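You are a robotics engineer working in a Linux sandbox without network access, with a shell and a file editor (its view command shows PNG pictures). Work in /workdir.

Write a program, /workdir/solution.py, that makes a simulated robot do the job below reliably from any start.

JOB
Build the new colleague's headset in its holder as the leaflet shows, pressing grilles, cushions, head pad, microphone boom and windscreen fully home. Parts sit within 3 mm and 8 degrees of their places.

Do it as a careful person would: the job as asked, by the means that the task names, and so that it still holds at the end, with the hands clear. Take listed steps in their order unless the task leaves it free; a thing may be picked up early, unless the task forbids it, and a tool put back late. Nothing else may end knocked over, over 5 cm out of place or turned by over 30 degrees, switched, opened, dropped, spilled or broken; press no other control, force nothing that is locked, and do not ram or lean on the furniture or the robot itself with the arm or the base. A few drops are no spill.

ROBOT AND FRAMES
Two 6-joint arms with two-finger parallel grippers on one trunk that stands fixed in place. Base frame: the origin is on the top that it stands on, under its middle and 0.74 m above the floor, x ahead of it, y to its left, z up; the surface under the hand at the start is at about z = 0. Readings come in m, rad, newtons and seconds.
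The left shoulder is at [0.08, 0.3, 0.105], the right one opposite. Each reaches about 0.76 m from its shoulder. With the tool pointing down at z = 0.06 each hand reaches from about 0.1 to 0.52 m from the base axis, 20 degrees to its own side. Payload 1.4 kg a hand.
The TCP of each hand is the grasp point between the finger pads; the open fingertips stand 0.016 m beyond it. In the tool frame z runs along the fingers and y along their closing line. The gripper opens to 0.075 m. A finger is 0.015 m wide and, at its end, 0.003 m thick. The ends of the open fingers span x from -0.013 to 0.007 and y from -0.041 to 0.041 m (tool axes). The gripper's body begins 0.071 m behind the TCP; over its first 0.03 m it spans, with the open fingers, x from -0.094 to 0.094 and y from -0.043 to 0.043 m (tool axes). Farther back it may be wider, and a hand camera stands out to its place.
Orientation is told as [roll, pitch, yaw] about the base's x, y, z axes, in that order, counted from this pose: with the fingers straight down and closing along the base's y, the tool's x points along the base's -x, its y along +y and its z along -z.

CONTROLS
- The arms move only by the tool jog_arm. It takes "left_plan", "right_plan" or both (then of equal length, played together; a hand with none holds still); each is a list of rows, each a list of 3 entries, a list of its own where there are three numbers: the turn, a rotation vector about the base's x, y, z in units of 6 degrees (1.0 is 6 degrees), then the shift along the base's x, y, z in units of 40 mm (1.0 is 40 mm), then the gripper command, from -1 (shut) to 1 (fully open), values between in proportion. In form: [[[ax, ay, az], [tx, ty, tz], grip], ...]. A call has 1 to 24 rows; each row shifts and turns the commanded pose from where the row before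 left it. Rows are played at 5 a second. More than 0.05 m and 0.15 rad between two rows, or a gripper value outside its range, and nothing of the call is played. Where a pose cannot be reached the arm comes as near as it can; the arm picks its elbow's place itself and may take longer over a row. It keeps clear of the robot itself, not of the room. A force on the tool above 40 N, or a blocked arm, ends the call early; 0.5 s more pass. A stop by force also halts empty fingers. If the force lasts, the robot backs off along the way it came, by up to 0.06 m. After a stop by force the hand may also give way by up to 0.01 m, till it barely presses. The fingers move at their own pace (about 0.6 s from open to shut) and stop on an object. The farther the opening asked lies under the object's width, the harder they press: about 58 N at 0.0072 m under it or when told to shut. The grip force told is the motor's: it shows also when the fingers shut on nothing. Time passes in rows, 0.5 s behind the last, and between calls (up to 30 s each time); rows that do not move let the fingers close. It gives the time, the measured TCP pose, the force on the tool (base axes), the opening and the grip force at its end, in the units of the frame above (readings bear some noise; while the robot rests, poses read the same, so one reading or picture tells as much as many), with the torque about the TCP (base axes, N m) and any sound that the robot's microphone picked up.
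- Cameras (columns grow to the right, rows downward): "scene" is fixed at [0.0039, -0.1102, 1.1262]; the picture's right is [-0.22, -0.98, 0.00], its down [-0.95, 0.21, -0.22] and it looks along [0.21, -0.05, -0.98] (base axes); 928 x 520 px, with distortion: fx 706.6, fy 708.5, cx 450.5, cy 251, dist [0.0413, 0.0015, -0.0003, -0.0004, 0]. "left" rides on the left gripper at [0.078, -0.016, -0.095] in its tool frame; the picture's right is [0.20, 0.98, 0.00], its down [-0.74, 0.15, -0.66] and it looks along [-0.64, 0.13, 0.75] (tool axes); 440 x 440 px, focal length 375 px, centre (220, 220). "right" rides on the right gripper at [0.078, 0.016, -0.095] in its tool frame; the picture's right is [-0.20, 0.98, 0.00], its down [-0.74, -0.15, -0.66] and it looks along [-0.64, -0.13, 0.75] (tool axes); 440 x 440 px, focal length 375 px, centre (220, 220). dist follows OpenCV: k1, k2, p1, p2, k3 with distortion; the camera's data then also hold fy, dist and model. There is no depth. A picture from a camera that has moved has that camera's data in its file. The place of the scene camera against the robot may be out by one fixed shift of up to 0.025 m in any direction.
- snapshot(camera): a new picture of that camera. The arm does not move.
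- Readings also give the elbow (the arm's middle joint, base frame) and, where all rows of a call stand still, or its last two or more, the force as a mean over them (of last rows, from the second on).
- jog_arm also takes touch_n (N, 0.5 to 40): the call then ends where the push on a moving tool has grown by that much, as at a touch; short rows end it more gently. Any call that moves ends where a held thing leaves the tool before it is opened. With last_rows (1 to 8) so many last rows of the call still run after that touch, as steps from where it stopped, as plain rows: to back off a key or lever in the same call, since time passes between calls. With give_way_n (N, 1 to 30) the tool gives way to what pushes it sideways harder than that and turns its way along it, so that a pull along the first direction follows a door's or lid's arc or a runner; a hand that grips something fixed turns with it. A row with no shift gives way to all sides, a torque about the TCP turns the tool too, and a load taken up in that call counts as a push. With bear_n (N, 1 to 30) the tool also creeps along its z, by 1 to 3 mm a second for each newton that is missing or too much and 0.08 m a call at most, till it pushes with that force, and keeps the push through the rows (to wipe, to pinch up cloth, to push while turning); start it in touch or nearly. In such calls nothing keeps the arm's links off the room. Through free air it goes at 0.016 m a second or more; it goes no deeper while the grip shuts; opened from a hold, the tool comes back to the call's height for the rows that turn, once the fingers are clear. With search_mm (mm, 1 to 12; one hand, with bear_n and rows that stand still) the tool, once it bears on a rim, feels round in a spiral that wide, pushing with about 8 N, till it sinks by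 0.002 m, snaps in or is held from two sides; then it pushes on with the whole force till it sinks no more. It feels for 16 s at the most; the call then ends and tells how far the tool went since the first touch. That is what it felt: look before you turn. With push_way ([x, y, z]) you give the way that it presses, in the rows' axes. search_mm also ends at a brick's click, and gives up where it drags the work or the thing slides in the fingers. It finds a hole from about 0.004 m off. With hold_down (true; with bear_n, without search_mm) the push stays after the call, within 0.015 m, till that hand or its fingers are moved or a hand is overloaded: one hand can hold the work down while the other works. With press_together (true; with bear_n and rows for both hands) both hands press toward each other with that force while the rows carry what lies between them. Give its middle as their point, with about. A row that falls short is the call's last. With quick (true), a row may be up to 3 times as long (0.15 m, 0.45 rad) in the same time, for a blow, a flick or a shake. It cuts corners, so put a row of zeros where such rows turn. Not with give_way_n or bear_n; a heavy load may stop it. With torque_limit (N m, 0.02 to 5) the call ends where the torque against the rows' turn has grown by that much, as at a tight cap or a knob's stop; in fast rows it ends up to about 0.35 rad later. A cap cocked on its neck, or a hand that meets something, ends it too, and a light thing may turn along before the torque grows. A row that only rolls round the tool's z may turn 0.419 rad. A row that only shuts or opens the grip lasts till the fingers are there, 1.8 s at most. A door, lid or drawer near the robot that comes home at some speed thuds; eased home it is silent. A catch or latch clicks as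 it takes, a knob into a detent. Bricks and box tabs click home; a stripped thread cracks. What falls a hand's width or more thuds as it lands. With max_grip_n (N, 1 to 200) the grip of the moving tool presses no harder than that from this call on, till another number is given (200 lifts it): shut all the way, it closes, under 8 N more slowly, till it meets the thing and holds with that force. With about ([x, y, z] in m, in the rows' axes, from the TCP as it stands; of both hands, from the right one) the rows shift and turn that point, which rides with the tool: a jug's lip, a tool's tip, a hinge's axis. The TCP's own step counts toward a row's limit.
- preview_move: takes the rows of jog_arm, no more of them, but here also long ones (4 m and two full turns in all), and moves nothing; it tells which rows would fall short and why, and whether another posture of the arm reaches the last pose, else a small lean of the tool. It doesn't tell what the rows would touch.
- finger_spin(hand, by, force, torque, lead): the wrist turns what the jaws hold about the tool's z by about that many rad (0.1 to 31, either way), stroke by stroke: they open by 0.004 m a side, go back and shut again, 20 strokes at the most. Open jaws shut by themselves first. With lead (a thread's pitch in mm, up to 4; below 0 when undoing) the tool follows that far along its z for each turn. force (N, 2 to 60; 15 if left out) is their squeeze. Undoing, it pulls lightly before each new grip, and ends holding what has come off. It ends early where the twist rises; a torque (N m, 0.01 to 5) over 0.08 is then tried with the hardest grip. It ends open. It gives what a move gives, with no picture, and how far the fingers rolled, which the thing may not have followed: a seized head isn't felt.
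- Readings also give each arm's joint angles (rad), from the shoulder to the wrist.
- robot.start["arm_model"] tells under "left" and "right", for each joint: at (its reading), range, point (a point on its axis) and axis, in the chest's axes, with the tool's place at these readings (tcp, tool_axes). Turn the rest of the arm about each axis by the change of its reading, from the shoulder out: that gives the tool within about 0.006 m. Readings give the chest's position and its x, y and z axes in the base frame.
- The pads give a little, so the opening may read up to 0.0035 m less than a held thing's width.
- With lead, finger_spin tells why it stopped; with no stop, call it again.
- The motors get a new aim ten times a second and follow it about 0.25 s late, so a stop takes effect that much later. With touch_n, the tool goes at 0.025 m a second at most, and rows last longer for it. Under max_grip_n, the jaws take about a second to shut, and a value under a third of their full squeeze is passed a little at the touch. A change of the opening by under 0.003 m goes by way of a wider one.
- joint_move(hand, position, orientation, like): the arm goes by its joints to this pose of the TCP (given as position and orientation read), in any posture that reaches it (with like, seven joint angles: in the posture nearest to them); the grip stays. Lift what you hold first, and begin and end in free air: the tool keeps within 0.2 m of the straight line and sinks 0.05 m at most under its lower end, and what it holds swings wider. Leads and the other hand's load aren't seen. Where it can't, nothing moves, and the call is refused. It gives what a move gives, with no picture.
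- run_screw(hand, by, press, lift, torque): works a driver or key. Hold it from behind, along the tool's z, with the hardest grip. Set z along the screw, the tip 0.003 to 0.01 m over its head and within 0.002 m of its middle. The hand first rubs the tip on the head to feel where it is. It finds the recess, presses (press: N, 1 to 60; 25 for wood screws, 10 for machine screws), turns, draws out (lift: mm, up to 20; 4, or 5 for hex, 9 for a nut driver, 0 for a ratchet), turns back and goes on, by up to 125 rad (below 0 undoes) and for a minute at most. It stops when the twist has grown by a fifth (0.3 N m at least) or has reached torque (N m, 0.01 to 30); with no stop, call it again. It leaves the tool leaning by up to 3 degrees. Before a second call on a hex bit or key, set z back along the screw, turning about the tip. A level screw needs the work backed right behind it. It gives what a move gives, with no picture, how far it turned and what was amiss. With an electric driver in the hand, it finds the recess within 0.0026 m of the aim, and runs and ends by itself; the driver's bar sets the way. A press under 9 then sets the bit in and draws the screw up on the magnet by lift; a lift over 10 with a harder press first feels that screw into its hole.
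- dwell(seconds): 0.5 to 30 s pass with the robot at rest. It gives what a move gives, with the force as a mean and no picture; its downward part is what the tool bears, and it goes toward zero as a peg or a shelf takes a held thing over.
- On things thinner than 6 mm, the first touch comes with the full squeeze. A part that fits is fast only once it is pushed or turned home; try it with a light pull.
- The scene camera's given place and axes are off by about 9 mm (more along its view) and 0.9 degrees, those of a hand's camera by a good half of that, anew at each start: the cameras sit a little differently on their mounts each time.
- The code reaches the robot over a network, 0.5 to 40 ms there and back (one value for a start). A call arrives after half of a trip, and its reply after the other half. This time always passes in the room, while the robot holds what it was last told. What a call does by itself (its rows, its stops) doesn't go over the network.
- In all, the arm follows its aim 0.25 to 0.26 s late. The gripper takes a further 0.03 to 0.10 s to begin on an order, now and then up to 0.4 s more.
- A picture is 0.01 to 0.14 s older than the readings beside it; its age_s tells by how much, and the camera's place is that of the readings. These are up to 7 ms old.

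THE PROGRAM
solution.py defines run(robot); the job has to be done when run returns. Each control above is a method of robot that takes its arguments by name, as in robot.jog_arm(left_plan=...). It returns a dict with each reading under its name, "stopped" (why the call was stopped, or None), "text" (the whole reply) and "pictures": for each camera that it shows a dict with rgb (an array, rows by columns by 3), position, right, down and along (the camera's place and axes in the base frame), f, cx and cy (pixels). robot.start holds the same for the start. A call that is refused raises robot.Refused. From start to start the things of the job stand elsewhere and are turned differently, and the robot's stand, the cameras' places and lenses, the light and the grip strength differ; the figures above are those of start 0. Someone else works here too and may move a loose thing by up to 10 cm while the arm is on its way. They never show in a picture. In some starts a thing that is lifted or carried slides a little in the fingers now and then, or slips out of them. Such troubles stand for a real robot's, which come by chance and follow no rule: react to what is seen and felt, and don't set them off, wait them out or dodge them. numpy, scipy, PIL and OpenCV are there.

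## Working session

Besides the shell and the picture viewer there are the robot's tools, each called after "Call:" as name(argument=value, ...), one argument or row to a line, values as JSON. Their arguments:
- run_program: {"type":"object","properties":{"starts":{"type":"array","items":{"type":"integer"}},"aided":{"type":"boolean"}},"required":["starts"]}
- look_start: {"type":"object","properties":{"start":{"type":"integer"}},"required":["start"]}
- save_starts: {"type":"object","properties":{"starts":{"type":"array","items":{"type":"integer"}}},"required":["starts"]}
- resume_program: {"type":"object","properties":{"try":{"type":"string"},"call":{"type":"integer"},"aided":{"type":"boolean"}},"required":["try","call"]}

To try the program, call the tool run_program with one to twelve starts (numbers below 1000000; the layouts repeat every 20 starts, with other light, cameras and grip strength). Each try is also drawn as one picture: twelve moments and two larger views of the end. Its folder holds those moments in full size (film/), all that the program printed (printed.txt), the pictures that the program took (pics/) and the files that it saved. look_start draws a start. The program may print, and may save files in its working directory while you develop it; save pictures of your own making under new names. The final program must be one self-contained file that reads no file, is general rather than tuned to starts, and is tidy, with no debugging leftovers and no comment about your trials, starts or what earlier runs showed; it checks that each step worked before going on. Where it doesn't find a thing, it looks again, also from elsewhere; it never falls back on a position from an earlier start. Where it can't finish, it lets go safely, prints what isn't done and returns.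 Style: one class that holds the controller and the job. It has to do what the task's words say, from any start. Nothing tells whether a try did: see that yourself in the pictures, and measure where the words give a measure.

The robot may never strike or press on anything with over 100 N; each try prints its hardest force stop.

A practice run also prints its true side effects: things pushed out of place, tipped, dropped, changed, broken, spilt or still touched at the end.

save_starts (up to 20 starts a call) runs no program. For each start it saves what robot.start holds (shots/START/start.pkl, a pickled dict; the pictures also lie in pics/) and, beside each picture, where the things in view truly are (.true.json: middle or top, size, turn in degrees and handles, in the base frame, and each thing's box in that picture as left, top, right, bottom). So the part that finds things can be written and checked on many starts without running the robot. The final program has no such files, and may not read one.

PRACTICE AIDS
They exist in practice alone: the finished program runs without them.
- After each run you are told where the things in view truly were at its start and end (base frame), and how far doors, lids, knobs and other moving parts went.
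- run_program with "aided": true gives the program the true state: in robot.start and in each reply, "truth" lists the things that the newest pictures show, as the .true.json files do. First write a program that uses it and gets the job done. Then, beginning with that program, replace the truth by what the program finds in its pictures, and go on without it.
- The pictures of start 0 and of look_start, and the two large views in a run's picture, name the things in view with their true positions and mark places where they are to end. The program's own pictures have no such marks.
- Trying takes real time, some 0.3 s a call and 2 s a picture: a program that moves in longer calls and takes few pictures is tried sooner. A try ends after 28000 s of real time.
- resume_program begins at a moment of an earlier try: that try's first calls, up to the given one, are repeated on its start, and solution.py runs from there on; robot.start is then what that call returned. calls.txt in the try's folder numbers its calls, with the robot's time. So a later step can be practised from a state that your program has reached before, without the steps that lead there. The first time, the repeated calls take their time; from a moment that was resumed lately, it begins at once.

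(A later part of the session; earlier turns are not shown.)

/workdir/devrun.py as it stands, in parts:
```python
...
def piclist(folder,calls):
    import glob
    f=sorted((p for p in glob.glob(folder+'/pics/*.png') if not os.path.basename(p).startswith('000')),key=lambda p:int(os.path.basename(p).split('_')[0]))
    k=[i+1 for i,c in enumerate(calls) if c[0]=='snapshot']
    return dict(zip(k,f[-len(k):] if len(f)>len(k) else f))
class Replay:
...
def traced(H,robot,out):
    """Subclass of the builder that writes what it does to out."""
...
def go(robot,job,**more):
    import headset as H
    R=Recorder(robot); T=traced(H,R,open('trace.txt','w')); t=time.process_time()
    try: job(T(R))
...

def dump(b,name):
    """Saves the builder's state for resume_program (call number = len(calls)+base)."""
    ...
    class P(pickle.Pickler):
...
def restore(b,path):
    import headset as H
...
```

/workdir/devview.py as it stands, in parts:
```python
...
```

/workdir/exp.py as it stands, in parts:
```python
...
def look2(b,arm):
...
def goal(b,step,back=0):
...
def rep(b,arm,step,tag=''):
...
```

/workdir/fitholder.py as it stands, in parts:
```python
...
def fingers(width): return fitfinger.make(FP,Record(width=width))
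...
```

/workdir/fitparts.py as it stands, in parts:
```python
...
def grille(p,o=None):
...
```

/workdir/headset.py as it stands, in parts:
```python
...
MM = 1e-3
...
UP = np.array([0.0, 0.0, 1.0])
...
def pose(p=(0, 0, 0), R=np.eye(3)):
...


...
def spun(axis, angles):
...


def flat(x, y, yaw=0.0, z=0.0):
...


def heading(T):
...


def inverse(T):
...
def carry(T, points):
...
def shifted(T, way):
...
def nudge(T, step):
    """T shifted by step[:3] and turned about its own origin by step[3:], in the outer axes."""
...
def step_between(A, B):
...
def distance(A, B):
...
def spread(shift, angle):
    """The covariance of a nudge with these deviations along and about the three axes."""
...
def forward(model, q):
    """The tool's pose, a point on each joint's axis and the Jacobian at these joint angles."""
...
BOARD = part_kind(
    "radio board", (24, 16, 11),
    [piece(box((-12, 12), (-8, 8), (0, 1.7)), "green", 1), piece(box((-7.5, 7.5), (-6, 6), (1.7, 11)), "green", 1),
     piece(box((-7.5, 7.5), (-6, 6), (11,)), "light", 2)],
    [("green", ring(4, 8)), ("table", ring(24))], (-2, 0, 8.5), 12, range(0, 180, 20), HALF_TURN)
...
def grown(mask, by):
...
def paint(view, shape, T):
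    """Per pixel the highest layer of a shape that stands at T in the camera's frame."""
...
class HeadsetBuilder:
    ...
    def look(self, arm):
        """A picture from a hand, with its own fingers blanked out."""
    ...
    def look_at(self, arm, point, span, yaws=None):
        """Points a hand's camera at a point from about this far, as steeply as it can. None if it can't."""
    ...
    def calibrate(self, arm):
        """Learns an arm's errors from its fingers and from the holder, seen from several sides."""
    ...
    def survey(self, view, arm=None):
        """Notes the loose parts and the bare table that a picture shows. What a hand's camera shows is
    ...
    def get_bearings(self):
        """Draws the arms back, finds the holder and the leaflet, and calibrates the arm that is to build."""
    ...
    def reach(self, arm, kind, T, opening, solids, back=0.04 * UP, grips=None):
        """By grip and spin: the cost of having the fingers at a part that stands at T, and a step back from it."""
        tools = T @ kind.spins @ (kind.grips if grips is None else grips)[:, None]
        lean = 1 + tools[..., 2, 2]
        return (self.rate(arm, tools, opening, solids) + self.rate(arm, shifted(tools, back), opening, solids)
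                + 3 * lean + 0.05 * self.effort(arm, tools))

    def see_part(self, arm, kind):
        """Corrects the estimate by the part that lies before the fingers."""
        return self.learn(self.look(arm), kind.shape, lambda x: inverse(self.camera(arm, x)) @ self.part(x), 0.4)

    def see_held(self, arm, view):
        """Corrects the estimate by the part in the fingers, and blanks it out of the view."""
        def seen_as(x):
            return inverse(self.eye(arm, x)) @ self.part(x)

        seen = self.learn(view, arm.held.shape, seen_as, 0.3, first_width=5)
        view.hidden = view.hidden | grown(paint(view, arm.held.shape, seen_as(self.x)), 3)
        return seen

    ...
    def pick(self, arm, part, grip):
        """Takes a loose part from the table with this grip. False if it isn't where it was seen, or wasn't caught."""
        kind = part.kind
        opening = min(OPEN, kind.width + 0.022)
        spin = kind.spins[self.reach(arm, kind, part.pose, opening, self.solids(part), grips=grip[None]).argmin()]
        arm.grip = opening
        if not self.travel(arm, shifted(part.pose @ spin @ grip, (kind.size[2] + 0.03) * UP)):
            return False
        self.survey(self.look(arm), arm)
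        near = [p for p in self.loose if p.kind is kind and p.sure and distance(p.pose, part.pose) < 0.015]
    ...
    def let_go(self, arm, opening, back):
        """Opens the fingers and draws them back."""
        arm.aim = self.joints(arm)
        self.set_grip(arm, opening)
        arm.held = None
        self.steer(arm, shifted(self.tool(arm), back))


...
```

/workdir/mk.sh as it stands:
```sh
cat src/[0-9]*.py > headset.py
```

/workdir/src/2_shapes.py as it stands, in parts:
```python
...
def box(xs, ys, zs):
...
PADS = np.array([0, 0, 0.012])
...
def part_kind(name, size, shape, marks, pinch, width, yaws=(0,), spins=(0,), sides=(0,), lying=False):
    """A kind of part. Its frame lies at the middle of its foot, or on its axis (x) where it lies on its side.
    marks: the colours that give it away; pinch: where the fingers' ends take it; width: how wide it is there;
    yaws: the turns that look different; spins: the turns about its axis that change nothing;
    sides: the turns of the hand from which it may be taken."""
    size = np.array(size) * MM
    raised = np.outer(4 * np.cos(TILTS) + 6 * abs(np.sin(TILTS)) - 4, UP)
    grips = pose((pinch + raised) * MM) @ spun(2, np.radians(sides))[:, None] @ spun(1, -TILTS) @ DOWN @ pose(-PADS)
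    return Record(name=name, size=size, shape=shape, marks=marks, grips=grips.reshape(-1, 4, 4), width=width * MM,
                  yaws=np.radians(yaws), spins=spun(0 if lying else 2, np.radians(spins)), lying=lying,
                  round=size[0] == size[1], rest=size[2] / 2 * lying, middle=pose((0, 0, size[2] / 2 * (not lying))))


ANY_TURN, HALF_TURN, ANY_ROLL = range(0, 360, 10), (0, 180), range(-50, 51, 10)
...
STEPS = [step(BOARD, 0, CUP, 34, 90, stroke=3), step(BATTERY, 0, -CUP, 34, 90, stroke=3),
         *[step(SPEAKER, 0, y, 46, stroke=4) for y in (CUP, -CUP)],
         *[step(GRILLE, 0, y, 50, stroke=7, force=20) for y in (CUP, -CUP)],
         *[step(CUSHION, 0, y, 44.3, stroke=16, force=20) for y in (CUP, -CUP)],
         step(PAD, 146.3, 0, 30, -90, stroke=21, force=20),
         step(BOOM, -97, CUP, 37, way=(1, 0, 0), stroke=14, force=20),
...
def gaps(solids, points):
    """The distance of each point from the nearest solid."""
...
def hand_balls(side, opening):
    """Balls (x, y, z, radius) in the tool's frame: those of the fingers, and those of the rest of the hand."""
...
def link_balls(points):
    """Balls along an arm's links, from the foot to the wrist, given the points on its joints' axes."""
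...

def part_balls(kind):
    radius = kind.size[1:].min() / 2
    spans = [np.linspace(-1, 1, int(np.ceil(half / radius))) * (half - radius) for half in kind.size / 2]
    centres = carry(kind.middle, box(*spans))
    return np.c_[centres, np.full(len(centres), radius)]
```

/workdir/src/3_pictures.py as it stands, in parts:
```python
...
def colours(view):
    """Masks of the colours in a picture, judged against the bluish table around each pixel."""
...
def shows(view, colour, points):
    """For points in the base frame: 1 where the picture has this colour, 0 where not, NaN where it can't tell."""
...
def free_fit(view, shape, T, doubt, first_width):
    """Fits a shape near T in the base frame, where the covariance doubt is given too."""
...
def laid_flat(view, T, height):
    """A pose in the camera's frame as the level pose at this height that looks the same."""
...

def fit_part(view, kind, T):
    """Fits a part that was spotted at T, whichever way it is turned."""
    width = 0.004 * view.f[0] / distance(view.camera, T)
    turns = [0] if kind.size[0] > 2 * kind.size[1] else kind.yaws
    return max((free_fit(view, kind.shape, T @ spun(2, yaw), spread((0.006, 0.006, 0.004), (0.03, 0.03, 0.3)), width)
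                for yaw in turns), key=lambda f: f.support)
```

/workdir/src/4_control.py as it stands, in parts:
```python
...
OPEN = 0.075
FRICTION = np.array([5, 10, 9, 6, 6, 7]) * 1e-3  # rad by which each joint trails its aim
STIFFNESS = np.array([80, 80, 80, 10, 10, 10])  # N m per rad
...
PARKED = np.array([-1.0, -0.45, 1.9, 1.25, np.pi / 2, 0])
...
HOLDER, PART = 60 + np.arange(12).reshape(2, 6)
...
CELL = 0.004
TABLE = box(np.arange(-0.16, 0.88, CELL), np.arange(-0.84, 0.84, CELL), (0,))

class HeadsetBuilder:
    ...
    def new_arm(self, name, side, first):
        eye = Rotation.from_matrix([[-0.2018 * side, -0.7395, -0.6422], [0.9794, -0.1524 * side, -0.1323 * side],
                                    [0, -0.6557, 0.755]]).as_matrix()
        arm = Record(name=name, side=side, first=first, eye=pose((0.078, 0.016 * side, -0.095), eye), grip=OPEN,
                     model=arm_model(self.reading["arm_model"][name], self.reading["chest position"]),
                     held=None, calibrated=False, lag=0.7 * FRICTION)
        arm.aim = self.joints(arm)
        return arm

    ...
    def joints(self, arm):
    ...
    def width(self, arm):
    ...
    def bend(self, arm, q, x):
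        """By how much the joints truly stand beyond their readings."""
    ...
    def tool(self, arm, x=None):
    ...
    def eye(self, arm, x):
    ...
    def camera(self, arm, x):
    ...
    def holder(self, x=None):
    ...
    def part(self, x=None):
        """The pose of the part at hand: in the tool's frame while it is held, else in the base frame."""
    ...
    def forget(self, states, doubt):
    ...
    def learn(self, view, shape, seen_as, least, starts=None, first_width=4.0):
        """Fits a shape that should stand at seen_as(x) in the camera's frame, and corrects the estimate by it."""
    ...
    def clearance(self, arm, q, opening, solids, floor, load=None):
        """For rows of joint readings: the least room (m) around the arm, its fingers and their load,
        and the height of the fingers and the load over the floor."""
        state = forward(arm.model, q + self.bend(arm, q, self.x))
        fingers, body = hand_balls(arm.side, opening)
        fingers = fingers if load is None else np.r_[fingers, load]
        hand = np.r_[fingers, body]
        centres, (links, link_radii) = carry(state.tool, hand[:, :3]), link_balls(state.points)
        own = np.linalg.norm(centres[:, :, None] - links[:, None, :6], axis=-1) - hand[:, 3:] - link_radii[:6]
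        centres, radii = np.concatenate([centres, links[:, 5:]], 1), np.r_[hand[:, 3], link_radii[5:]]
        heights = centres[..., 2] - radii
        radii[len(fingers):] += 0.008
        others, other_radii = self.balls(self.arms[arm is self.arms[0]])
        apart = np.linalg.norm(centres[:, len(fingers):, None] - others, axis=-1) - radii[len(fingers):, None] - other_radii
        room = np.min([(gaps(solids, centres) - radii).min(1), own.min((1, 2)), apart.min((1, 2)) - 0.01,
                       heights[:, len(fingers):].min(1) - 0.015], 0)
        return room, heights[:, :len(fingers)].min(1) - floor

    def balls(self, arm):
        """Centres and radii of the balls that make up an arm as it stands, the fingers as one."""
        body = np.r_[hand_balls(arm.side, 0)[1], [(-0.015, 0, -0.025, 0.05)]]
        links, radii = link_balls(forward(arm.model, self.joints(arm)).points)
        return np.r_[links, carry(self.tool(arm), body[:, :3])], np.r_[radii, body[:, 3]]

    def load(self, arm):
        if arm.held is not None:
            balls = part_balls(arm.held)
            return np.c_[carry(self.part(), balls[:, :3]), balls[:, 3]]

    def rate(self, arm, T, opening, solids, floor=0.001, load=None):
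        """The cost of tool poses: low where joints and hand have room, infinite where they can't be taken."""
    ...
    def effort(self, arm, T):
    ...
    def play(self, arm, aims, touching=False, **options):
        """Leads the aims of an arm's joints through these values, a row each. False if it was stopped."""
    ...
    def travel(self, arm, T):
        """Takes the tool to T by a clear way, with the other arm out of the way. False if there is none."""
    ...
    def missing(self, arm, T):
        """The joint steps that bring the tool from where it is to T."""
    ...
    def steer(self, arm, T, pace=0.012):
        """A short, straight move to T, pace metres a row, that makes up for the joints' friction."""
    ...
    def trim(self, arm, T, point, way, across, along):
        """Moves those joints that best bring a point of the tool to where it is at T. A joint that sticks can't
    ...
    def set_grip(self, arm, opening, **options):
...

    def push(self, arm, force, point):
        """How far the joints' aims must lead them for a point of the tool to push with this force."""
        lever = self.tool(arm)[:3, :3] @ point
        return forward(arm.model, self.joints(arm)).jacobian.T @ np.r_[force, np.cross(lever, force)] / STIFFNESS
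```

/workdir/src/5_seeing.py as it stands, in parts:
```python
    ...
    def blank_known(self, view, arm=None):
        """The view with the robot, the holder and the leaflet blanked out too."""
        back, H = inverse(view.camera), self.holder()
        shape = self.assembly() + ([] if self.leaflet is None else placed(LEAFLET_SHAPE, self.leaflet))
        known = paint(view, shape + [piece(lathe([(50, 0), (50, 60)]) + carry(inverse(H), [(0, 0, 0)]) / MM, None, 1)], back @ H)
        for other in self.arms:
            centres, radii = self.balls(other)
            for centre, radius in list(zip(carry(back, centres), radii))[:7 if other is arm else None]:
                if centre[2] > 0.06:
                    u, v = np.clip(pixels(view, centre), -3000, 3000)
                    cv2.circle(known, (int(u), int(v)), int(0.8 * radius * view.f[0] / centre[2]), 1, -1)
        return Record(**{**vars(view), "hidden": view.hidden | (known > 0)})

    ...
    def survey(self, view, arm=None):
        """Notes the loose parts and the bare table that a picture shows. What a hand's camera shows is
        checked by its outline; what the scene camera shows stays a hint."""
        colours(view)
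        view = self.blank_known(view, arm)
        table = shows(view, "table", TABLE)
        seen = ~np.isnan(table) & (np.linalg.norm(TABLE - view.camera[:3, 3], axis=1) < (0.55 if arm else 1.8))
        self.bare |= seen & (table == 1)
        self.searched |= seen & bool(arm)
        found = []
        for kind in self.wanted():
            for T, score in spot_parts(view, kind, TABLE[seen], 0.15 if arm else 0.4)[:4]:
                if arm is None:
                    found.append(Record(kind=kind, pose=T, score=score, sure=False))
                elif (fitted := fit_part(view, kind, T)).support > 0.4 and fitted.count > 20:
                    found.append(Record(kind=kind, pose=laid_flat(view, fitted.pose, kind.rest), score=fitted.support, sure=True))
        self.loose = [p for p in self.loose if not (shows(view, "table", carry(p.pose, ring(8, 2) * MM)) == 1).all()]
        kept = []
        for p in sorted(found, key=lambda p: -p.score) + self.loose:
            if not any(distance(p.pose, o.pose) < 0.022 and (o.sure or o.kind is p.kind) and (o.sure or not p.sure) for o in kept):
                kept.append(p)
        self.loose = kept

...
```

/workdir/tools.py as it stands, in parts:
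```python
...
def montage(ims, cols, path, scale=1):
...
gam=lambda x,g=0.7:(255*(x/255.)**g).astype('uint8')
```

```bash
cd /workdir; python3 - <<'E'
s=open('src/4_control.py').read()
a=s.index("    def push(")
s=s[:a]+'''    def press(self, arm, T, point, force):
        """Moves toward T and lets a point of the tool push with this force against what holds it back."""
        q, need, lever = self.joints(arm), self.missing(arm, T), self.tool(arm)[:3, :3] @ point
        need = need + forward(arm.model, q).jacobian.T @ np.r_[force, np.cross(lever, force)] / STIFFNESS
        end = np.where(abs(need) > 0.003, q + need + np.sign(need) * FRICTION, arm.aim)
        rows = 3 + int(abs(end - arm.aim).max() / 0.02)
        return self.play(arm, np.r_[np.linspace(arm.aim, end, rows)[1:], [end]], touching=True)

    def relax(self, arm):
        """Takes the push off the tool."""
        self.play(arm, np.linspace(arm.aim, self.joints(arm), 4)[1:], touching=True)
'''
open('src/4_control.py','w').write(s)
s=open('src/2_shapes.py').read()
s=s.replace("width=width * MM,\n","width=width * MM,\n                  wide=min(width + 22, 75) * MM, ajar=(width + 7) * MM,\n")
open('src/2_shapes.py','w').write(s)
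E
cat > src/6_handling.py <<'E'

    # ------------------------------------------------------------ finding parts

    def glance(self, point, span):
        """Surveys the table around a point with the nearer hand that can."""
        for arm in sorted(self.arms, key=lambda arm: np.linalg.norm(arm.model.point[0] - point)):
            self.prepare(arm)
            arm.grip = OPEN
            view = self.look_at(arm, point, span)
            if view is not None:
                return self.survey(view, arm)

    def prepare(self, arm):
        if not arm.calibrated and not self.calibrate(arm):
            raise RuntimeError(f"the {arm.name} hand's camera doesn't find the holder")

    def find(self, kind):
        """The loose parts of a kind. Follows the hints first, then searches the table."""
        for _ in range(60):
            known = sorted((p for p in self.loose if p.kind is kind), key=lambda p: -p.score)
            if any(p.sure for p in known):
                return [p for p in known if p.sure]
            if known:
                self.loose = [p for p in self.loose if p is not known[0]]
                self.glance(known[0].pose[:3, 3], 0.2)
            else:
                self.search()
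        raise RuntimeError(f"no {kind.name} was found")

    def search(self):
        """Looks at the largest stretch of table that no hand has seen yet."""
        reach = np.min([np.linalg.norm(TABLE - arm.model.point[0], axis=1) for arm in self.arms], 0)
        unseen = ~self.searched & (reach < 0.78) & (TABLE[:, 0] > -0.05) & (gaps(self.solids(), TABLE) > 0.01)
        share = cv2.blur((unseen * np.where(self.bare, 0.3, 1)).reshape(TABLE_GRID), (41, 41)).ravel() * unseen
        point = TABLE[share.argmax()]
        self.searched |= np.linalg.norm(TABLE - point, axis=1) < 0.05
        self.glance(point, 0.27)

    # ------------------------------------------------------------ planning

    def reach(self, arm, kind, T, opening, solids, back=0.04 * UP, grips=None):
        """By grip and spin: the cost of having the fingers at a part that stands at T, and a step back from it."""
        tools = T @ kind.spins @ (kind.grips if grips is None else grips)[:, None]
        lean = 1 + tools[..., 2, 2]
        return (self.rate(arm, tools, opening, solids) + self.rate(arm, shifted(tools, back), opening, solids)
                + 4 * lean + 0.05 * self.effort(arm, tools))

    def reach_seat(self, arm, step, grips=None):
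        H = self.holder()
        back = -H[:3, :3] @ step.way * (step.stroke + 0.015)
        return (self.reach(arm, step.kind, H @ step.seat, step.kind.ajar, self.solids(frame=False), back, grips)
                + 2 * np.linalg.norm(arm.model.point[0] - (H @ step.seat)[:3, 3]))

    def plan(self, part, onward):
        """The cheapest way to take a part, as cost, arm and grip. onward: by arm and grip, the cost of what follows."""
        kind, solids = part.kind, self.solids(part)
        cost = np.array([self.reach(arm, kind, part.pose, kind.wide, solids).min(1) for arm in self.arms]) + onward
        arm, grip = np.unravel_index(cost.argmin(), cost.shape)
        return Record(cost=cost.min(), arm=self.arms[arm], grip=kind.grips[grip], part=part)

    def free_places(self, part, arm):
        """Poses on the bare table for a part, the handiest for this arm first."""
        kind = part.kind
        size = int((kind.size[0] / 2 + 0.02) / CELL) * 2 + 1
        bare = cv2.blur(self.bare.reshape(TABLE_GRID).astype(float), (size, size))[::6, ::6].ravel()
        cells = TABLE.reshape(*TABLE_GRID, 3)[::6, ::6].reshape(-1, 3)
        room = gaps(self.solids(part), cells) - kind.size[0] / 2
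        own, other = (np.linalg.norm(cells - a.model.point[0] * (1, 1, 0), axis=1) for a in (arm, self.arms[arm is self.arms[0]]))
        cost = abs(own - 0.3) + abs(np.minimum(other, 0.5) - 0.3) + 3 * np.maximum(0.06 - room, 0) + 0.5 * (1 - bare)
        order = [i for i in cost.argsort() if bare[i] > 0.8 and room[i] > 0.02][:12]
        return flat(*cells[order, :2].T[..., None], np.radians([0] if kind.round else ANY_TURN[::3]), kind.rest).reshape(-1, 4, 4)

    def plan_ferry(self, part, onward):
        """The cheapest way to set a part down where it can be taken for its seat."""
        kind, solids = part.kind, self.solids(part)
        take = np.array([self.reach(arm, kind, part.pose, kind.wide, solids).min(1) for arm in self.arms])
        plans = []
        for T in self.free_places(part, self.arms[onward.min(1).argmin()]):
            there = np.array([self.reach(arm, kind, T, kind.wide, solids).min(1) for arm in self.arms])
            cost = take + there + (there + onward).min()
            arm, grip = np.unravel_index(cost.argmin(), cost.shape)
            plans.append(Record(cost=cost.min(), arm=self.arms[arm], grip=kind.grips[grip], part=part, place=T))
        return min(plans, key=lambda plan: plan.cost, default=None)

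    # ------------------------------------------------------------ taking parts

    def see_part(self, arm, kind):
        """Corrects the estimate by the part that lies before the fingers."""
        return self.learn(self.look(arm), kind.shape, lambda x: inverse(self.camera(arm, x)) @ self.part(x), 0.4)

    def see_held(self, arm, view):
        """Corrects the estimate by the part in the fingers, and blanks it out of the view."""
        def seen_as(x):
            return inverse(self.eye(arm, x)) @ self.part(x)

        self.P[np.ix_(PART, PART)] += spread((0.0003, 0.00005, 0.0003), (0.003, 0.015, 0.005))
        seen = self.learn(view, arm.held.shape, seen_as, 0.3)
        view.hidden = view.hidden | grown(paint(view, arm.held.shape, seen_as(self.x)), 3)
        return seen

    def holds(self, arm):
        return arm.held is not None and -0.007 < self.width(arm) - arm.held.width < 0.003

    def pick(self, arm, part, grip):
        """Takes a loose part from the table with this grip. False if it isn't where it was seen, or wasn't caught."""
        kind = part.kind
        self.prepare(arm)
        spin = kind.spins[self.reach(arm, kind, part.pose, kind.wide, self.solids(part), grips=grip[None]).argmin()]
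        arm.grip = kind.wide
        if not self.travel(arm, shifted(part.pose @ spin @ grip, (kind.size[2] + 0.03) * UP)):
            return False
        part.sure = False
        self.survey(self.look(arm), arm)
        near = [p for p in self.loose if p.kind is kind and p.sure and distance(p.pose, part.pose) < 0.015]
        if not near:
            return False
        turns = np.linalg.norm(step_between(near[0].pose @ kind.spins @ grip, self.tool(arm))[:, 3:], axis=1)
        if turns.min() > 0.25:
            return False
        grip, self.part_anchor = kind.spins[turns.argmin()] @ grip, near[0].pose
        self.forget(PART, spread((0.005, 0.005, 0.0002), (0.002, 0.002, 0.1)))
        for height in (kind.size[2] + 0.01, 0.003):
            self.steer(arm, shifted(self.part() @ grip, height * UP))
            if not self.see_part(arm, kind):
                self.steer(arm, shifted(self.tool(arm), 0.04 * UP))
                return False
        self.steer(arm, self.part() @ grip)
        for _ in range(3):
            if self.trim(arm, self.part() @ grip, PADS, -UP, 0.002, 0.0012):
                break
        slip = step_between(inverse(grip), inverse(self.tool(arm)) @ self.part())
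        self.set_grip(arm, 0, max_grip_n=20)
        arm.held = kind
        if not self.holds(arm):
            self.let_go(arm, kind.wide, 0.04 * UP)
            return False
        self.loose = [p for p in self.loose if p is not near[0]]
        self.part_anchor = nudge(inverse(grip), slip * (1, 0, 1, kind.round, 1, kind.round))
        self.forget(PART, spread((0.001, 0.0005, 0.0007), (0.015, 0.03, 0.03)))
        self.steer(arm, shifted(self.tool(arm), 0.04 * UP))
        return self.holds(arm) and self.see_held(arm, self.look(arm))

    def let_go(self, arm, opening, back):
        """Opens the fingers and draws them back."""
        self.set_grip(arm, opening)
        arm.held = None
        self.steer(arm, shifted(self.tool(arm), back))

    def put_down(self, arm, T):
        """Sets the held part down on the table at T."""
        kind, grip = arm.held, inverse(self.part())
        T = T @ kind.spins[self.reach(arm, kind, T, kind.wide, self.solids(), grips=grip[None]).argmin()]
        if self.travel(arm, shifted(T @ grip, 0.035 * UP)) and self.holds(arm):
            self.see_held(arm, self.look(arm))
            self.steer(arm, shifted(T @ inverse(self.part()), 0.004 * UP))
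            self.press(arm, T @ inverse(self.part()), self.part()[:3, 3], -2 * UP)
            self.relax(arm)
            self.loose.append(Record(kind=kind, pose=flat(*(self.tool(arm) @ self.part())[:2, 3], heading(T), kind.rest),
                                     score=1.0, sure=True))
            self.let_go(arm, kind.wide, 0.045 * UP)

    def fetch(self, step):
        """The arm that now holds the part for a step. A part that lies badly is first set down in a handier place."""
        onward = np.array([self.reach_seat(arm, step).min(1) for arm in self.arms])
        for _ in range(12):
            parts = self.find(step.kind)
            plan = min((self.plan(part, onward) for part in parts), key=lambda plan: plan.cost)
            if plan.cost > onward.min() + 1:
                ferry = self.plan_ferry(plan.part, onward)
                if ferry is not None and ferry.cost + 0.3 < plan.cost:
                    if self.pick(ferry.arm, ferry.part, ferry.grip):
                        self.put_down(ferry.arm, ferry.place)
                    continue
            if np.isfinite(plan.cost) and self.pick(plan.arm, plan.part, plan.grip):
                return plan.arm
        raise RuntimeError(f"the {step.kind.name} couldn't be taken")
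E
python3 - <<'E'
s=open('/workdir/src/4_control.py').read()
s=s.replace("TABLE = box(np.arange(-0.16, 0.88, CELL), np.arange(-0.84, 0.84, CELL), (0,))","TABLE_GRID = (260, 420)\nTABLE = box(*[(np.arange(count) - first) * CELL for count, first in zip(TABLE_GRID, (40, 210))], (0,))")
open('/workdir/src/4_control.py','w').write(s)
E
sh mk.sh
cat >> exp.py <<'E'
def align(b,arm,step,n=5):
    way=b.holder()[:3,:3]@step.way
    for i in range(n):
        look2(b,arm)
        if i==n-1 or b.trim(arm,goal(b,step,step.stroke+.002),b.part()[:3,3],way,.0008,.002): break
    rep(b,arm,step,'aligned %d'%i)
def sounds(b): return {k:v for k,v in b.reading.items() if not k.startswith(('left','right','chest','t','pic')) and v}
def hover(b,arm,step):
    k=step.kind; c=b.reach_seat(arm,step,inverse(b.part())[None])[0]; b.spin=k.spins[c.argmin()]
    ok=b.travel(arm,goal(b,step,step.stroke+.03)); print('travel',ok,'%.2f'%c.min(),look2(b,arm))
    b.steer(arm,goal(b,step,step.stroke+.003))
def push(b,arm,step,f,look=True):
    way=b.holder()[:3,:3]@step.way; T=b.tool(arm); left=(goal(b,step)[:3,3]-T[:3,3])@way
    b.press(arm,shifted(T,way*np.clip(left,0,.01)),b.part()[:3,3],way*f); s=sounds(b)
    rep(b,arm,step,'press %d %s %s'%(f,s or '',look2(b,arm) if look else ''))
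E
cat > solution.py <<'E'
import sys; sys.path.insert(0,'/workdir')
from exp import *
def job(b):
    b.get_bearings()
    for n,step in enumerate(STEPS[:5]):
        arm=b.fetch(step); print(step.kind.name,arm.name); hover(b,arm,step); align(b,arm,step)
        if n==4: dump(b,'grille'); return
        push(b,arm,step,4); b.relax(arm); b.let_go(arm,step.kind.ajar,.04*UP); b.mounted.append(step); b.look(arm)
def run(robot): go(robot,job)
E
```

```text
(no output)
```

Call:
run_program(
  starts=[0],
)

```text
start 0: the program crashed; ended at 94 s after 45 calls; force stops 0; side effects: none; picture: runs/020_start0/film.png
truly, at the start (base frame, m): radio board middle [0.294, 0.209, 0.006], turned 70.0 degrees; headset battery middle [0.373, -0.406, 0.006], turned 91.0 degrees; speaker middle [0.373, 0.339, 0.006], turned 99.0 degrees; speaker middle [0.272, -0.261, 0.006], turned 34.0 degrees; speaker grille middle [0.101, 0.068, 0.005], turned 65.0 degrees; ear cushion middle [0.139, 0.199, 0.013], turned -45.0 degrees; speaker grille middle [0.243, -0.574, 0.005], turned -105.0 degrees; ear cushion middle [0.135, -0.112, 0.013], turned -117.0 degrees; head pad middle [0.168, -0.237, 0.012], turned -25.0 degrees; microphone boom middle [0.302, 0.12, 0.006], turned 36.0 degrees; foam windscreen middle [0.467, -0.447, 0.011], turned 38.0 degrees; headset frame middle [0.334, -0.1, 0.041], turned -90.0 degrees; leaflet middle [0.567, -0.124, 0.133], turned -88.0 degrees
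truly, at the end (base frame, m): radio board middle [0.181, -0.022, 0.006], turned 59.0 degrees; headset battery middle [0.373, -0.406, 0.006], turned 91.0 degrees; speaker middle [0.373, 0.339, 0.006], turned 99.0 degrees; speaker middle [0.272, -0.261, 0.006], turned 34.0 degrees; speaker grille middle [0.101, 0.068, 0.005], turned 65.0 degrees; ear cushion middle [0.139, 0.199, 0.013], turned -45.0 degrees; speaker grille middle [0.243, -0.574, 0.005], turned -105.0 degrees; ear cushion middle [0.135, -0.112, 0.013], turned -117.0 degrees; head pad middle [0.168, -0.237, 0.012], turned -25.0 degrees; microphone boom middle [0.302, 0.12, 0.006], turned 36.0 degrees; foam windscreen middle [0.467, -0.447, 0.011], turned 38.0 degrees; headset frame middle [0.334, -0.1, 0.041], turned -90.0 degrees; leaflet middle [0.567, -0.124, 0.133], turned -88.0 degrees
cpu 30
Traceback (most recent call last):
  File "solution.py", line 9, in run
    def run(robot): go(robot,job)
                    ~~^^^^^^^^^^^
  File "/workdir/devrun.py", line 65, in go
    try: job(T(R))
         ~~~^^^^^^
  File "solution.py", line 6, in job
    arm=b.fetch(step); print(step.kind.name,arm.name); hover(b,arm,step); align(b,arm,step)
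  File "/workdir/devrun.py", line 53, in g
    d=' '.join(getattr(getattr(v,'kind',v),'name','') for v in a); log('>',name,d); r=f(s,*a,**k)
                                                                                      ~^^^^^^^^^^
  File "/workdir/headset.py", line 1198, in fetch
    raise RuntimeError(f"the {step.kind.name} couldn't be taken")
RuntimeError: the radio board couldn't be taken
```

```bash
cd /workdir; tail -n +12 runs/020_start0/trace.txt | head -60
```

```text
[13] > fetch radio board
[13] > find radio board
[13] > calibrate left
[18]   learn see_fingers ok sup 0.57 n 219 surp 6 [  0.3   1.5 -10.6   9.    2.3   2.2]
[18]   learn see_holder NO sup 0.08 n 864 surp 0 [ -0.4   0.4  -2.4   4.2 -11.4  10.2]
[18]   learn see_holder ok sup 0.66 n 799 surp 4 [-15.2  13.1   3.1 -43.3  12.  -32.3]
[21]   learn see_fingers ok sup 0.50 n 229 surp 1 [-0.1  0.2 -0.1  4.1 -1.  -0.8]
[21]   learn see_holder ok sup 0.65 n 907 surp 5 [ 1.   0.6 -4.5  9.7 -2.2  9.6]
[24]   learn see_fingers ok sup 0.83 n 247 surp 0 [ 0.   0.  -0.   2.  -0.3  0.2]
[24]   learn see_holder ok sup 0.66 n 1099 surp 4 [ 0.2  1.3  1.2  1.5  3.3 -9.5]
[26]   learn see_fingers ok sup 0.63 n 220 surp 0 [ 0.1 -0.  -0.   0.4  0.1  0.2]
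[26]   learn see_holder ok sup 0.68 n 1042 surp 2 [ 0.4  0.1  0.4 -1.6 -0.4 -3.7]
[26] < calibrate True
[28] > pick left radio board 
[32]   learn see_part ok sup 0.58 n 89 surp 0 [-0.1  0.5  1.   0.3 -1.5  0.7]
[34]   learn see_part ok sup 0.57 n 97 surp 0 [-0.1 -0.3  0.7  0.3 -0.9 -1.3]
[38]   learn see_held ok sup 0.57 n 36 surp 0 [-0.2  0.5  0.3  2.9  4.  -4.7]
[38] < pick True
[38] > put_down left 
[40]   learn see_held ok sup 0.54 n 35 surp 0 [-0.   0.   0.1 -0.   0.2 -0.4]
[41] > press left   
[42] < press True
[45] < put_down None
[45] > find radio board
[45] > find radio board
[45] > find radio board
[45] > find radio board
[45] > find radio board
[45] > find radio board
[45] > find radio board
[45] > find radio board
[45] > find radio board
[45] > find radio board
[45] > find radio board
```

```bash
cd /workdir; cat > rep.py <<'E'
"""b=state(RUN): the builder after an offline replay of a try."""
import io,importlib.util
from devrun import *
import headset as H
from devview import *
def state(folder,stop=None):
    R=Replay(folder); R.all=R.all[:stop]; out=io.StringIO(); b=traced(H,R,out)(R); b.out=out
    spec=importlib.util.spec_from_file_location('sol',folder+'/solution.py'); m=importlib.util.module_from_spec(spec); spec.loader.exec_module(m)
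    os.chdir('/tmp'); R.pics={k:'/workdir/'+v for k,v in R.pics.items()}; so=sys.stdout; sys.stdout=io.StringIO()
    try: m.job(b)
    except (SystemExit,RuntimeError): pass
    finally: sys.stdout=so; os.chdir('/workdir')
    return b
def loose(b): print('; '.join('%s %.3f %.3f %.2f%s'%(p.kind.name.split()[-1],*p.pose[:2,3],p.score,'!' if p.sure else '') for p in b.loose))
E
python3 - <<'E'
from rep import *
b=state('runs/020_start0'); loose(b)
p=b.find(BOARD)[0]; print(p.pose)
for a in b.arms: print(b.reach(a,BOARD,p.pose,BOARD.wide,b.solids(p)).min(1), b.reach_seat(a,STEPS[0]).min(1), b.joints(a))
E
```

```text
boom 0.294 0.126 0.53!; boom 0.469 -0.278 0.41!; windscreen 0.270 -0.257 0.78!; battery 0.370 -0.406 1.00; speaker 0.376 0.338 1.00; grille 0.101 0.070 1.00; cushion 0.135 -0.112 1.00; cushion 0.141 0.203 1.00; boom 0.172 -0.456 1.00; windscreen 0.376 0.339 1.00; windscreen 0.460 -0.445 1.00; boom 0.130 -0.567 0.84; speaker 0.460 -0.445 0.83; boom 0.139 -0.406 0.72; board 0.464 -0.448 0.67; cushion 0.064 0.224 0.56; grille 0.062 0.222 0.52; cushion -0.120 0.100 0.42; board 0.175 -0.023 1.00!
[[ 0.5   -0.866  0.     0.175]
 [ 0.866  0.5    0.    -0.023]
 [ 0.     0.     1.     0.   ]
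 [ 0.     0.     0.     1.   ]]
[0.009 0.055 0.047 0.179 0.18  0.378   inf 0.61 ] [0.941 0.961   inf 1.066   inf 1.257   inf 1.486] [ 1.328  0.398  1.562  1.147  1.587 -0.778]
[inf inf inf inf inf inf inf inf] [inf inf inf inf inf inf inf inf] [-1.004 -0.461  1.911  1.25   1.569  0.003]
```

```bash
cd /workdir; python3 - <<'E'
s=open('src/4_control.py').read()
s=s.replace("        others, other_radii = self.balls(self.arms[arm is self.arms[0]])\n","        others, other_radii = self.arms[arm is self.arms[0]].parked\n")
s=s.replace("        arm.aim = self.joints(arm)\n        return arm","        arm.aim, arm.parked = self.joints(arm), arm_balls(arm.model, side, PARKED)\n        return arm")
a=s.index("    def balls(self, arm):"); z=s.index("    def load(")
s=s[:a]+s[z:]
s=s.replace('''        """For rows of joint readings: the least room (m) around the arm, its fingers and their load,
        and the height of the fingers and the load over the floor."""''','''        """For rows of joint readings, with the other arm parked: the least room (m) around the arm, its fingers
        and their load, and the height of the fingers and the load over the floor."""''')
open('src/4_control.py','w').write(s)
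s=open('src/2_shapes.py').read()
s=s.replace('''def part_balls(''','''def arm_balls(model, side, q):
    """Centres and radii of the balls that make up a whole arm, the fingers as one."""
    state, body = forward(model, q), np.r_[hand_balls(side, 0)[1], [(-0.015, 0, -0.025, 0.05)]]
    links, radii = link_balls(state.points)
    return np.r_[links, carry(state.tool, body[:, :3])], np.r_[radii, body[:, 3]]


def part_balls(''')
open('src/2_shapes.py','w').write(s)
s=open('src/5_seeing.py').read()
s=s.replace("centres, radii = self.balls(other)","q = self.joints(other)\n            centres, radii = arm_balls(other.model, other.side, q + self.bend(other, q, self.x))")
s=s.replace('''                elif (fitted := fit_part(view, kind, T)).support > 0.4 and fitted.count > 20:
                    found.append(Record(kind=kind, pose=laid_flat(view, fitted.pose, kind.rest), score=fitted.support, sure=True))
''','''                elif (fitted := fit_part(view, kind, T)).score > 0.3:
                    found.append(Record(kind=kind, pose=laid_flat(view, fitted.pose, kind.rest), score=fitted.score, sure=True))
''')
s=s.replace('''        kept = []
        for p in sorted(found, key=lambda p: -p.score) + self.loose:
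            if not any(distance(p.pose, o.pose) < 0.022 and (o.sure or o.kind is p.kind) and (o.sure or not p.sure) for o in kept):
''','''        kept = []
        for p in sorted(sorted(found, key=lambda p: -p.score) + self.loose, key=lambda p: not p.sure):
            if not any(distance(p.pose, o.pose) < 0.022 and (o.sure or o.kind is p.kind) for o in kept):
''')
open('src/5_seeing.py','w').write(s)
s=open('src/3_pictures.py').read()
a=s.index("def fit_part(")
s=s[:a]+'''def fit_part(view, kind, T):
    """Fits a part that was spotted at T, whichever way it is turned. Its score also asks for table around it."""
    width = 0.004 * view.f[0] / distance(view.camera, T)
    turns = [0] if kind.size[0] > 2 * kind.size[1] else kind.yaws
    found = max((free_fit(view, kind.shape, T @ spun(2, yaw), spread((0.006, 0.006, 0.004), (0.03, 0.03, 0.3)), width)
                 for yaw in turns), key=lambda f: f.support)
    body, table = paint(view, kind.shape, found.pose) > 0, colours(view)["table"]
    around = grown(body, 4) & ~grown(body, 2) & ~view.hidden
    found.shown = (body & ~view.hidden).sum() / (body.sum() + 1)
    found.around = table[around].sum() / (around.sum() + 1)
    found.inside = (body & ~table).sum() / (body.sum() + 1)
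    found.score = found.support * found.around * min(found.count / 30, 1)
    return found
'''
open('src/3_pictures.py','w').write(s)
E
sh mk.sh
cat > survtest.py <<'E'
from rep import *
import json,sys
for folder in sys.argv[1:]:
    n=int(folder.split('start')[1])%20
    tr=[t for c in ('scene','left','right') for t in json.load(open(f'shots/{n}/pics/000_{c}.true.json'))['things'] if t['name'] in NAMES]
    F=H.fit_part; rows=[]
    def fp(view,kind,T):
        f=F(view,kind,T); P=laid_flat(view,f.pose,kind.rest); t=min(tr,key=lambda t:np.hypot(*(P[:2,3]-t['centre'][:2]))); d=np.hypot(*(P[:2,3]-t['centre'][:2]))
        if f.support>.3: rows.append((d<.025 and NAMES[t['name']] is kind,kind.name.split()[-1],'%s@%d'%(t['name'].split()[-1],d*1000),'sup %.2f n %d shown %.2f around %.2f inside %.2f dist %.2f score %.2f'%(f.support,f.count,f.shown,f.around,f.inside,np.linalg.norm(f.pose[:3,3]),f.score)))
        return f
    H.fit_part=fp; b=state(folder); H.fit_part=F
    for r in sorted(rows): print(*r)
    loose(b)
E
python3 survtest.py runs/020_start0
```

```text
False battery battery@29 sup 0.43 n 17 shown 1.00 around 0.90 inside 0.64 dist 0.51 score 0.22
False battery cushion@91 sup 0.38 n 26 shown 0.56 around 0.98 inside 0.42 dist 0.22 score 0.32
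False board boom@119 sup 0.37 n 13 shown 0.55 around 0.92 inside 1.00 dist 0.25 score 0.15
False board speaker@207 sup 0.35 n 12 shown 0.48 around 0.68 inside 0.82 dist 0.29 score 0.10
False boom battery@156 sup 0.62 n 21 shown 0.23 around 0.99 inside 0.94 dist 0.39 score 0.43
False boom battery@160 sup 0.41 n 22 shown 0.24 around 0.89 inside 0.94 dist 0.38 score 0.26
False boom battery@82 sup 0.32 n 34 shown 0.83 around 0.46 inside 0.95 dist 0.39 score 0.15
False boom boom@180 sup 0.65 n 19 shown 0.12 around 0.93 inside 0.97 dist 0.34 score 0.38
False boom boom@188 sup 0.32 n 20 shown 0.22 around 0.93 inside 0.93 dist 0.35 score 0.20
False boom boom@188 sup 0.50 n 16 shown 0.09 around 0.98 inside 0.96 dist 0.33 score 0.26
False boom boom@94 sup 0.48 n 32 shown 0.62 around 1.00 inside 0.89 dist 0.36 score 0.47
False boom cushion@107 sup 0.30 n 32 shown 0.22 around 1.00 inside 0.77 dist 0.24 score 0.30
False boom grille@57 sup 0.33 n 19 shown 0.98 around 0.79 inside 0.77 dist 0.36 score 0.17
False boom speaker@196 sup 0.60 n 16 shown 0.12 around 0.91 inside 0.96 dist 0.37 score 0.29
False boom windscreen@133 sup 0.36 n 21 shown 0.49 around 0.97 inside 0.72 dist 0.41 score 0.24
False speaker boom@120 sup 0.41 n 13 shown 0.24 around 0.99 inside 0.97 dist 0.24 score 0.18
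False windscreen cushion@19 sup 0.57 n 18 shown 1.00 around 0.83 inside 0.95 dist 0.28 score 0.28
False windscreen grille@76 sup 0.73 n 13 shown 1.00 around 0.86 inside 0.87 dist 0.35 score 0.27
False windscreen speaker@4 sup 0.76 n 43 shown 1.00 around 0.84 inside 0.98 dist 0.30 score 0.63
False windscreen speaker@4 sup 0.78 n 23 shown 0.40 around 0.93 inside 0.99 dist 0.26 score 0.56
True battery battery@7 sup 0.80 n 19 shown 1.00 around 0.99 inside 0.80 dist 0.53 score 0.51
True board board@8 sup 0.62 n 84 shown 1.00 around 1.00 inside 0.98 dist 0.17 score 0.62
True board board@9 sup 0.63 n 86 shown 1.00 around 1.00 inside 0.96 dist 0.18 score 0.63
True boom boom@9 sup 0.53 n 160 shown 1.00 around 1.00 inside 0.96 dist 0.21 score 0.53
True cushion cushion@5 sup 0.77 n 20 shown 0.73 around 0.80 inside 0.99 dist 0.27 score 0.41
True speaker speaker@3 sup 0.72 n 49 shown 0.44 around 1.00 inside 0.84 dist 0.27 score 0.72
True speaker speaker@3 sup 0.73 n 91 shown 0.99 around 1.00 inside 0.76 dist 0.31 score 0.73
boom 0.294 0.126 0.53!; boom 0.471 -0.284 0.43!; boom 0.453 0.021 0.38!; speaker 0.269 -0.261 0.72!; cushion 0.129 -0.112 0.41!; battery 0.220 -0.146 0.32!; battery 0.371 -0.399 0.51!; boom 0.241 -0.133 0.30!; speaker 0.376 0.338 1.00; grille 0.101 0.070 1.00; cushion 0.141 0.203 1.00; boom 0.172 -0.456 1.00; windscreen 0.376 0.339 1.00; windscreen 0.460 -0.445 1.00; boom 0.130 -0.567 0.84; speaker 0.460 -0.445 0.83; boom 0.139 -0.406 0.72; board 0.464 -0.448 0.67; cushion 0.064 0.224 0.56; grille 0.062 0.222 0.52; cushion -0.120 0.100 0.42
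```

```bash
cd /workdir; python3 - <<'E'
s=open('src/3_pictures.py').read()
a=s.index("    body, table = paint(view, kind.shape")
s=s[:a]+'''    body = paint(view, kind.shape, found.pose) > 0
    around = grown(body, 4) & ~grown(body, 2) & ~view.hidden
    found.score = found.support * colours(view)["table"][around].sum() / (around.sum() + 1) * found.count / (found.count + 20)
    found.shown = np.isfinite(shows(view, "table", carry(view.camera @ found.pose, part_balls(kind)[:, :3]))).mean()
    found.shown *= (body & ~view.hidden).sum() / (body.sum() + 1)
    return found
'''
open('src/3_pictures.py','w').write(s)
s=open('src/5_seeing.py').read()
s=s.replace('''                elif (fitted := fit_part(view, kind, T)).score > 0.3:
                    found.append(Record(kind=kind, pose=laid_flat(view, fitted.pose, kind.rest), score=fitted.score, sure=True))
''','''                elif (fitted := fit_part(view, kind, T)).score * fitted.shown > 0.2:
                    found.append(Record(kind=kind, pose=laid_flat(view, fitted.pose, kind.rest), score=fitted.score,
                                        sure=fitted.score > 0.35 and fitted.shown > 0.6))
''')
open('src/5_seeing.py','w').write(s)
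s=open('src/6_handling.py').read()
s=s.replace('''                self.loose = [p for p in self.loose if p is not known[0]]
                self.glance(known[0].pose[:3, 3], 0.2)
''','''                self.glance(known[0].pose[:3, 3], 0.2)
                self.loose = [p for p in self.loose if p.sure or p.kind is not kind or distance(p.pose, known[0].pose) > 0.03]
''')
open('src/6_handling.py','w').write(s)
E
sh mk.sh; sed -i 's/ around %.2f inside %.2f//; s/f.around,f.inside,//' survtest.py
```

```text
(no output)
```

Call:
run_program(
  starts=[0],
)

```text
start 0: the program ran to its end; ended at 253 s after 170 calls; force stops 0; side effects: headset grille0 is still touched; picture: runs/021_start0/film.png
truly, at the start (base frame, m): radio board middle [0.294, 0.209, 0.006], turned 70.0 degrees; headset battery middle [0.373, -0.406, 0.006], turned 91.0 degrees; speaker middle [0.373, 0.339, 0.006], turned 99.0 degrees; speaker middle [0.272, -0.261, 0.006], turned 34.0 degrees; speaker grille middle [0.101, 0.068, 0.005], turned 65.0 degrees; ear cushion middle [0.139, 0.199, 0.013], turned -45.0 degrees; speaker grille middle [0.243, -0.574, 0.005], turned -105.0 degrees; ear cushion middle [0.135, -0.112, 0.013], turned -117.0 degrees; head pad middle [0.168, -0.237, 0.012], turned -25.0 degrees; microphone boom middle [0.302, 0.12, 0.006], turned 36.0 degrees; foam windscreen middle [0.467, -0.447, 0.011], turned 38.0 degrees; headset frame middle [0.334, -0.1, 0.041], turned -90.0 degrees; leaflet middle [0.567, -0.124, 0.133], turned -88.0 degrees
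truly, at the end (base frame, m): speaker middle [0.278, -0.149, 0.052], turned 39.0 degrees; speaker grille middle [0.279, -0.05, 0.066], turned 60.0 degrees; ear cushion middle [0.139, 0.199, 0.013], turned -45.0 degrees; speaker grille middle [0.243, -0.574, 0.005], turned -105.0 degrees; ear cushion middle [0.135, -0.112, 0.013], turned -117.0 degrees; head pad middle [0.168, -0.237, 0.012], turned -25.0 degrees; microphone boom middle [0.302, 0.12, 0.006], turned 36.0 degrees; foam windscreen middle [0.467, -0.447, 0.011], turned 38.0 degrees; headset frame middle [0.333, -0.1, 0.041], turned -90.0 degrees; leaflet middle [0.567, -0.124, 0.133], turned -88.0 degrees
radio board left
travel True 1.07 (True, True)
aligned 4 [-1.2  1.2  4.7  5.4  0.4 -0.3] F [ 0.1 -0.4  0.8] w 11.2 
press 4  (True, True) [-1.5  1.6  1.9  5.1  1.1  4.2] F [ 1.8 -1.6  8.5] w 11.2 
battery right
travel True 0.67 (True, True)
aligned 0 [-0.4  0.3  4.3  1.9  5.5 -1.2] F [ 0.1 -0.1  1. ] w 12.3 
press 4  (True, True) [-0.6  0.   0.7 -2.6  3.9  3. ] F [1.9 0.  6.7] w 12.3 
speaker right
travel True 0.71 (True, True)
aligned 4 [-0.2 -0.6  5.6 -4.2  3.4  4.6] F [-0.8  1.3 -0.2] w 35.0 
press 4  (True, True) [-0.6  0.6  0.9  1.8  8.5  2. ] F [0.4 0.7 8.6] w 35.0 
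speaker left
travel True 1.28 (True, True)
aligned 4 [  0.8  -1.5   9.3  -5.6 -12.4   6.9] F [-1.4  2.  -1.1] w 34.4 
press 4  (True, True) [ 0.2  1.2 -1.2 -0.1 -8.9  6.7] F [-0.1  0.7  6.1] w 34.4 
grille right
travel True 0.70 (True, True)
aligned 1 [-0.4  0.3 10.4  6.5  3.9 -0.8] F [-1.3 -1.  -0.5] w 50.1 
state grille at call 170
cpu 13
```

```bash
cd /workdir; grep -n "NO\|CUT\|False" runs/021_start0/trace.txt | head -20; python3 replay.py runs/021_start0 0 170 see_held > /tmp/o.txt; python3 - <<'E'
import pickle
from devrun import piclist
from tools import *
st,c=pickle.load(open('runs/021_start0/calls.pkl','rb')); P=piclist('runs/021_start0',c); ks=sorted(P)
# pictures right after each release
sel=[k for k in ks if k>3 and c[k-2][0]=='jog_arm' and c[k-3][0]=='jog_arm' and c[k-4][0]=='jog_arm' and c[k-5][0]=='snapshot']
print(sel)
ims=[]
for k in sel+[ks[-1]]:
    im=gam(cv2.imread(P[k])[::-1,::-1].copy()); im=cv2.resize(im[130:380,95:345],None,fx=1.3,fy=1.3,interpolation=cv2.INTER_CUBIC); cv2.putText(im,str(k),(3,14),0,.5,(0,255,0),1); ims.append(im)
montage(ims[:12],4,'v/a.png')
E
```

```text
3:[6]   learn see_holder NO sup 0.06 n 1202 surp 0 [-0.5 -0.6  1.2 14.9 12.6  2.1]
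16:[18]   learn see_holder NO sup 0.14 n 922 surp 0 [ 1.2 -1.  -1.7  5.4  8.8  4.6]
[56, 60, 75, 83, 113, 117, 148, 164]
```

View /workdir/v/a.png

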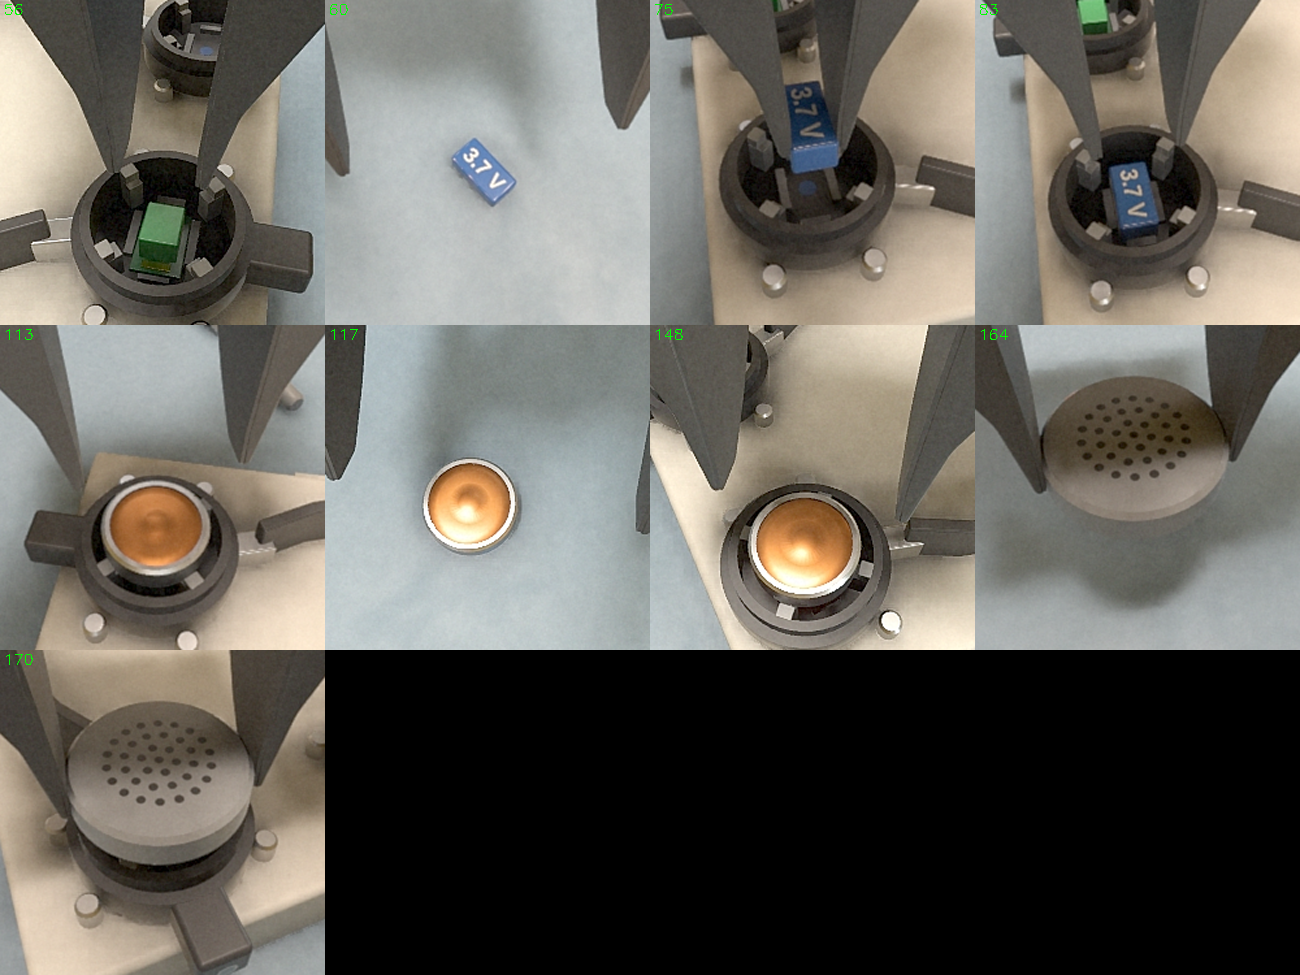

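```bash
cd /workdir; cat > solution.py <<'E'
import sys; sys.path.insert(0,'/workdir')
from exp import *
def job(b):
    restore(b,'/workdir/runs/021_start0/grille.state'); arm=b.builder; step=STEPS[4]
    for f in (2,4,8,12,16,20,25): push(b,arm,step,f)
    b.relax(arm); look2(b,arm); rep(b,arm,step,'relaxed')
    b.let_go(arm,step.kind.ajar,.04*UP); b.look(arm)
def run(robot): go(robot,job)
E
```

```text
(no output)
```

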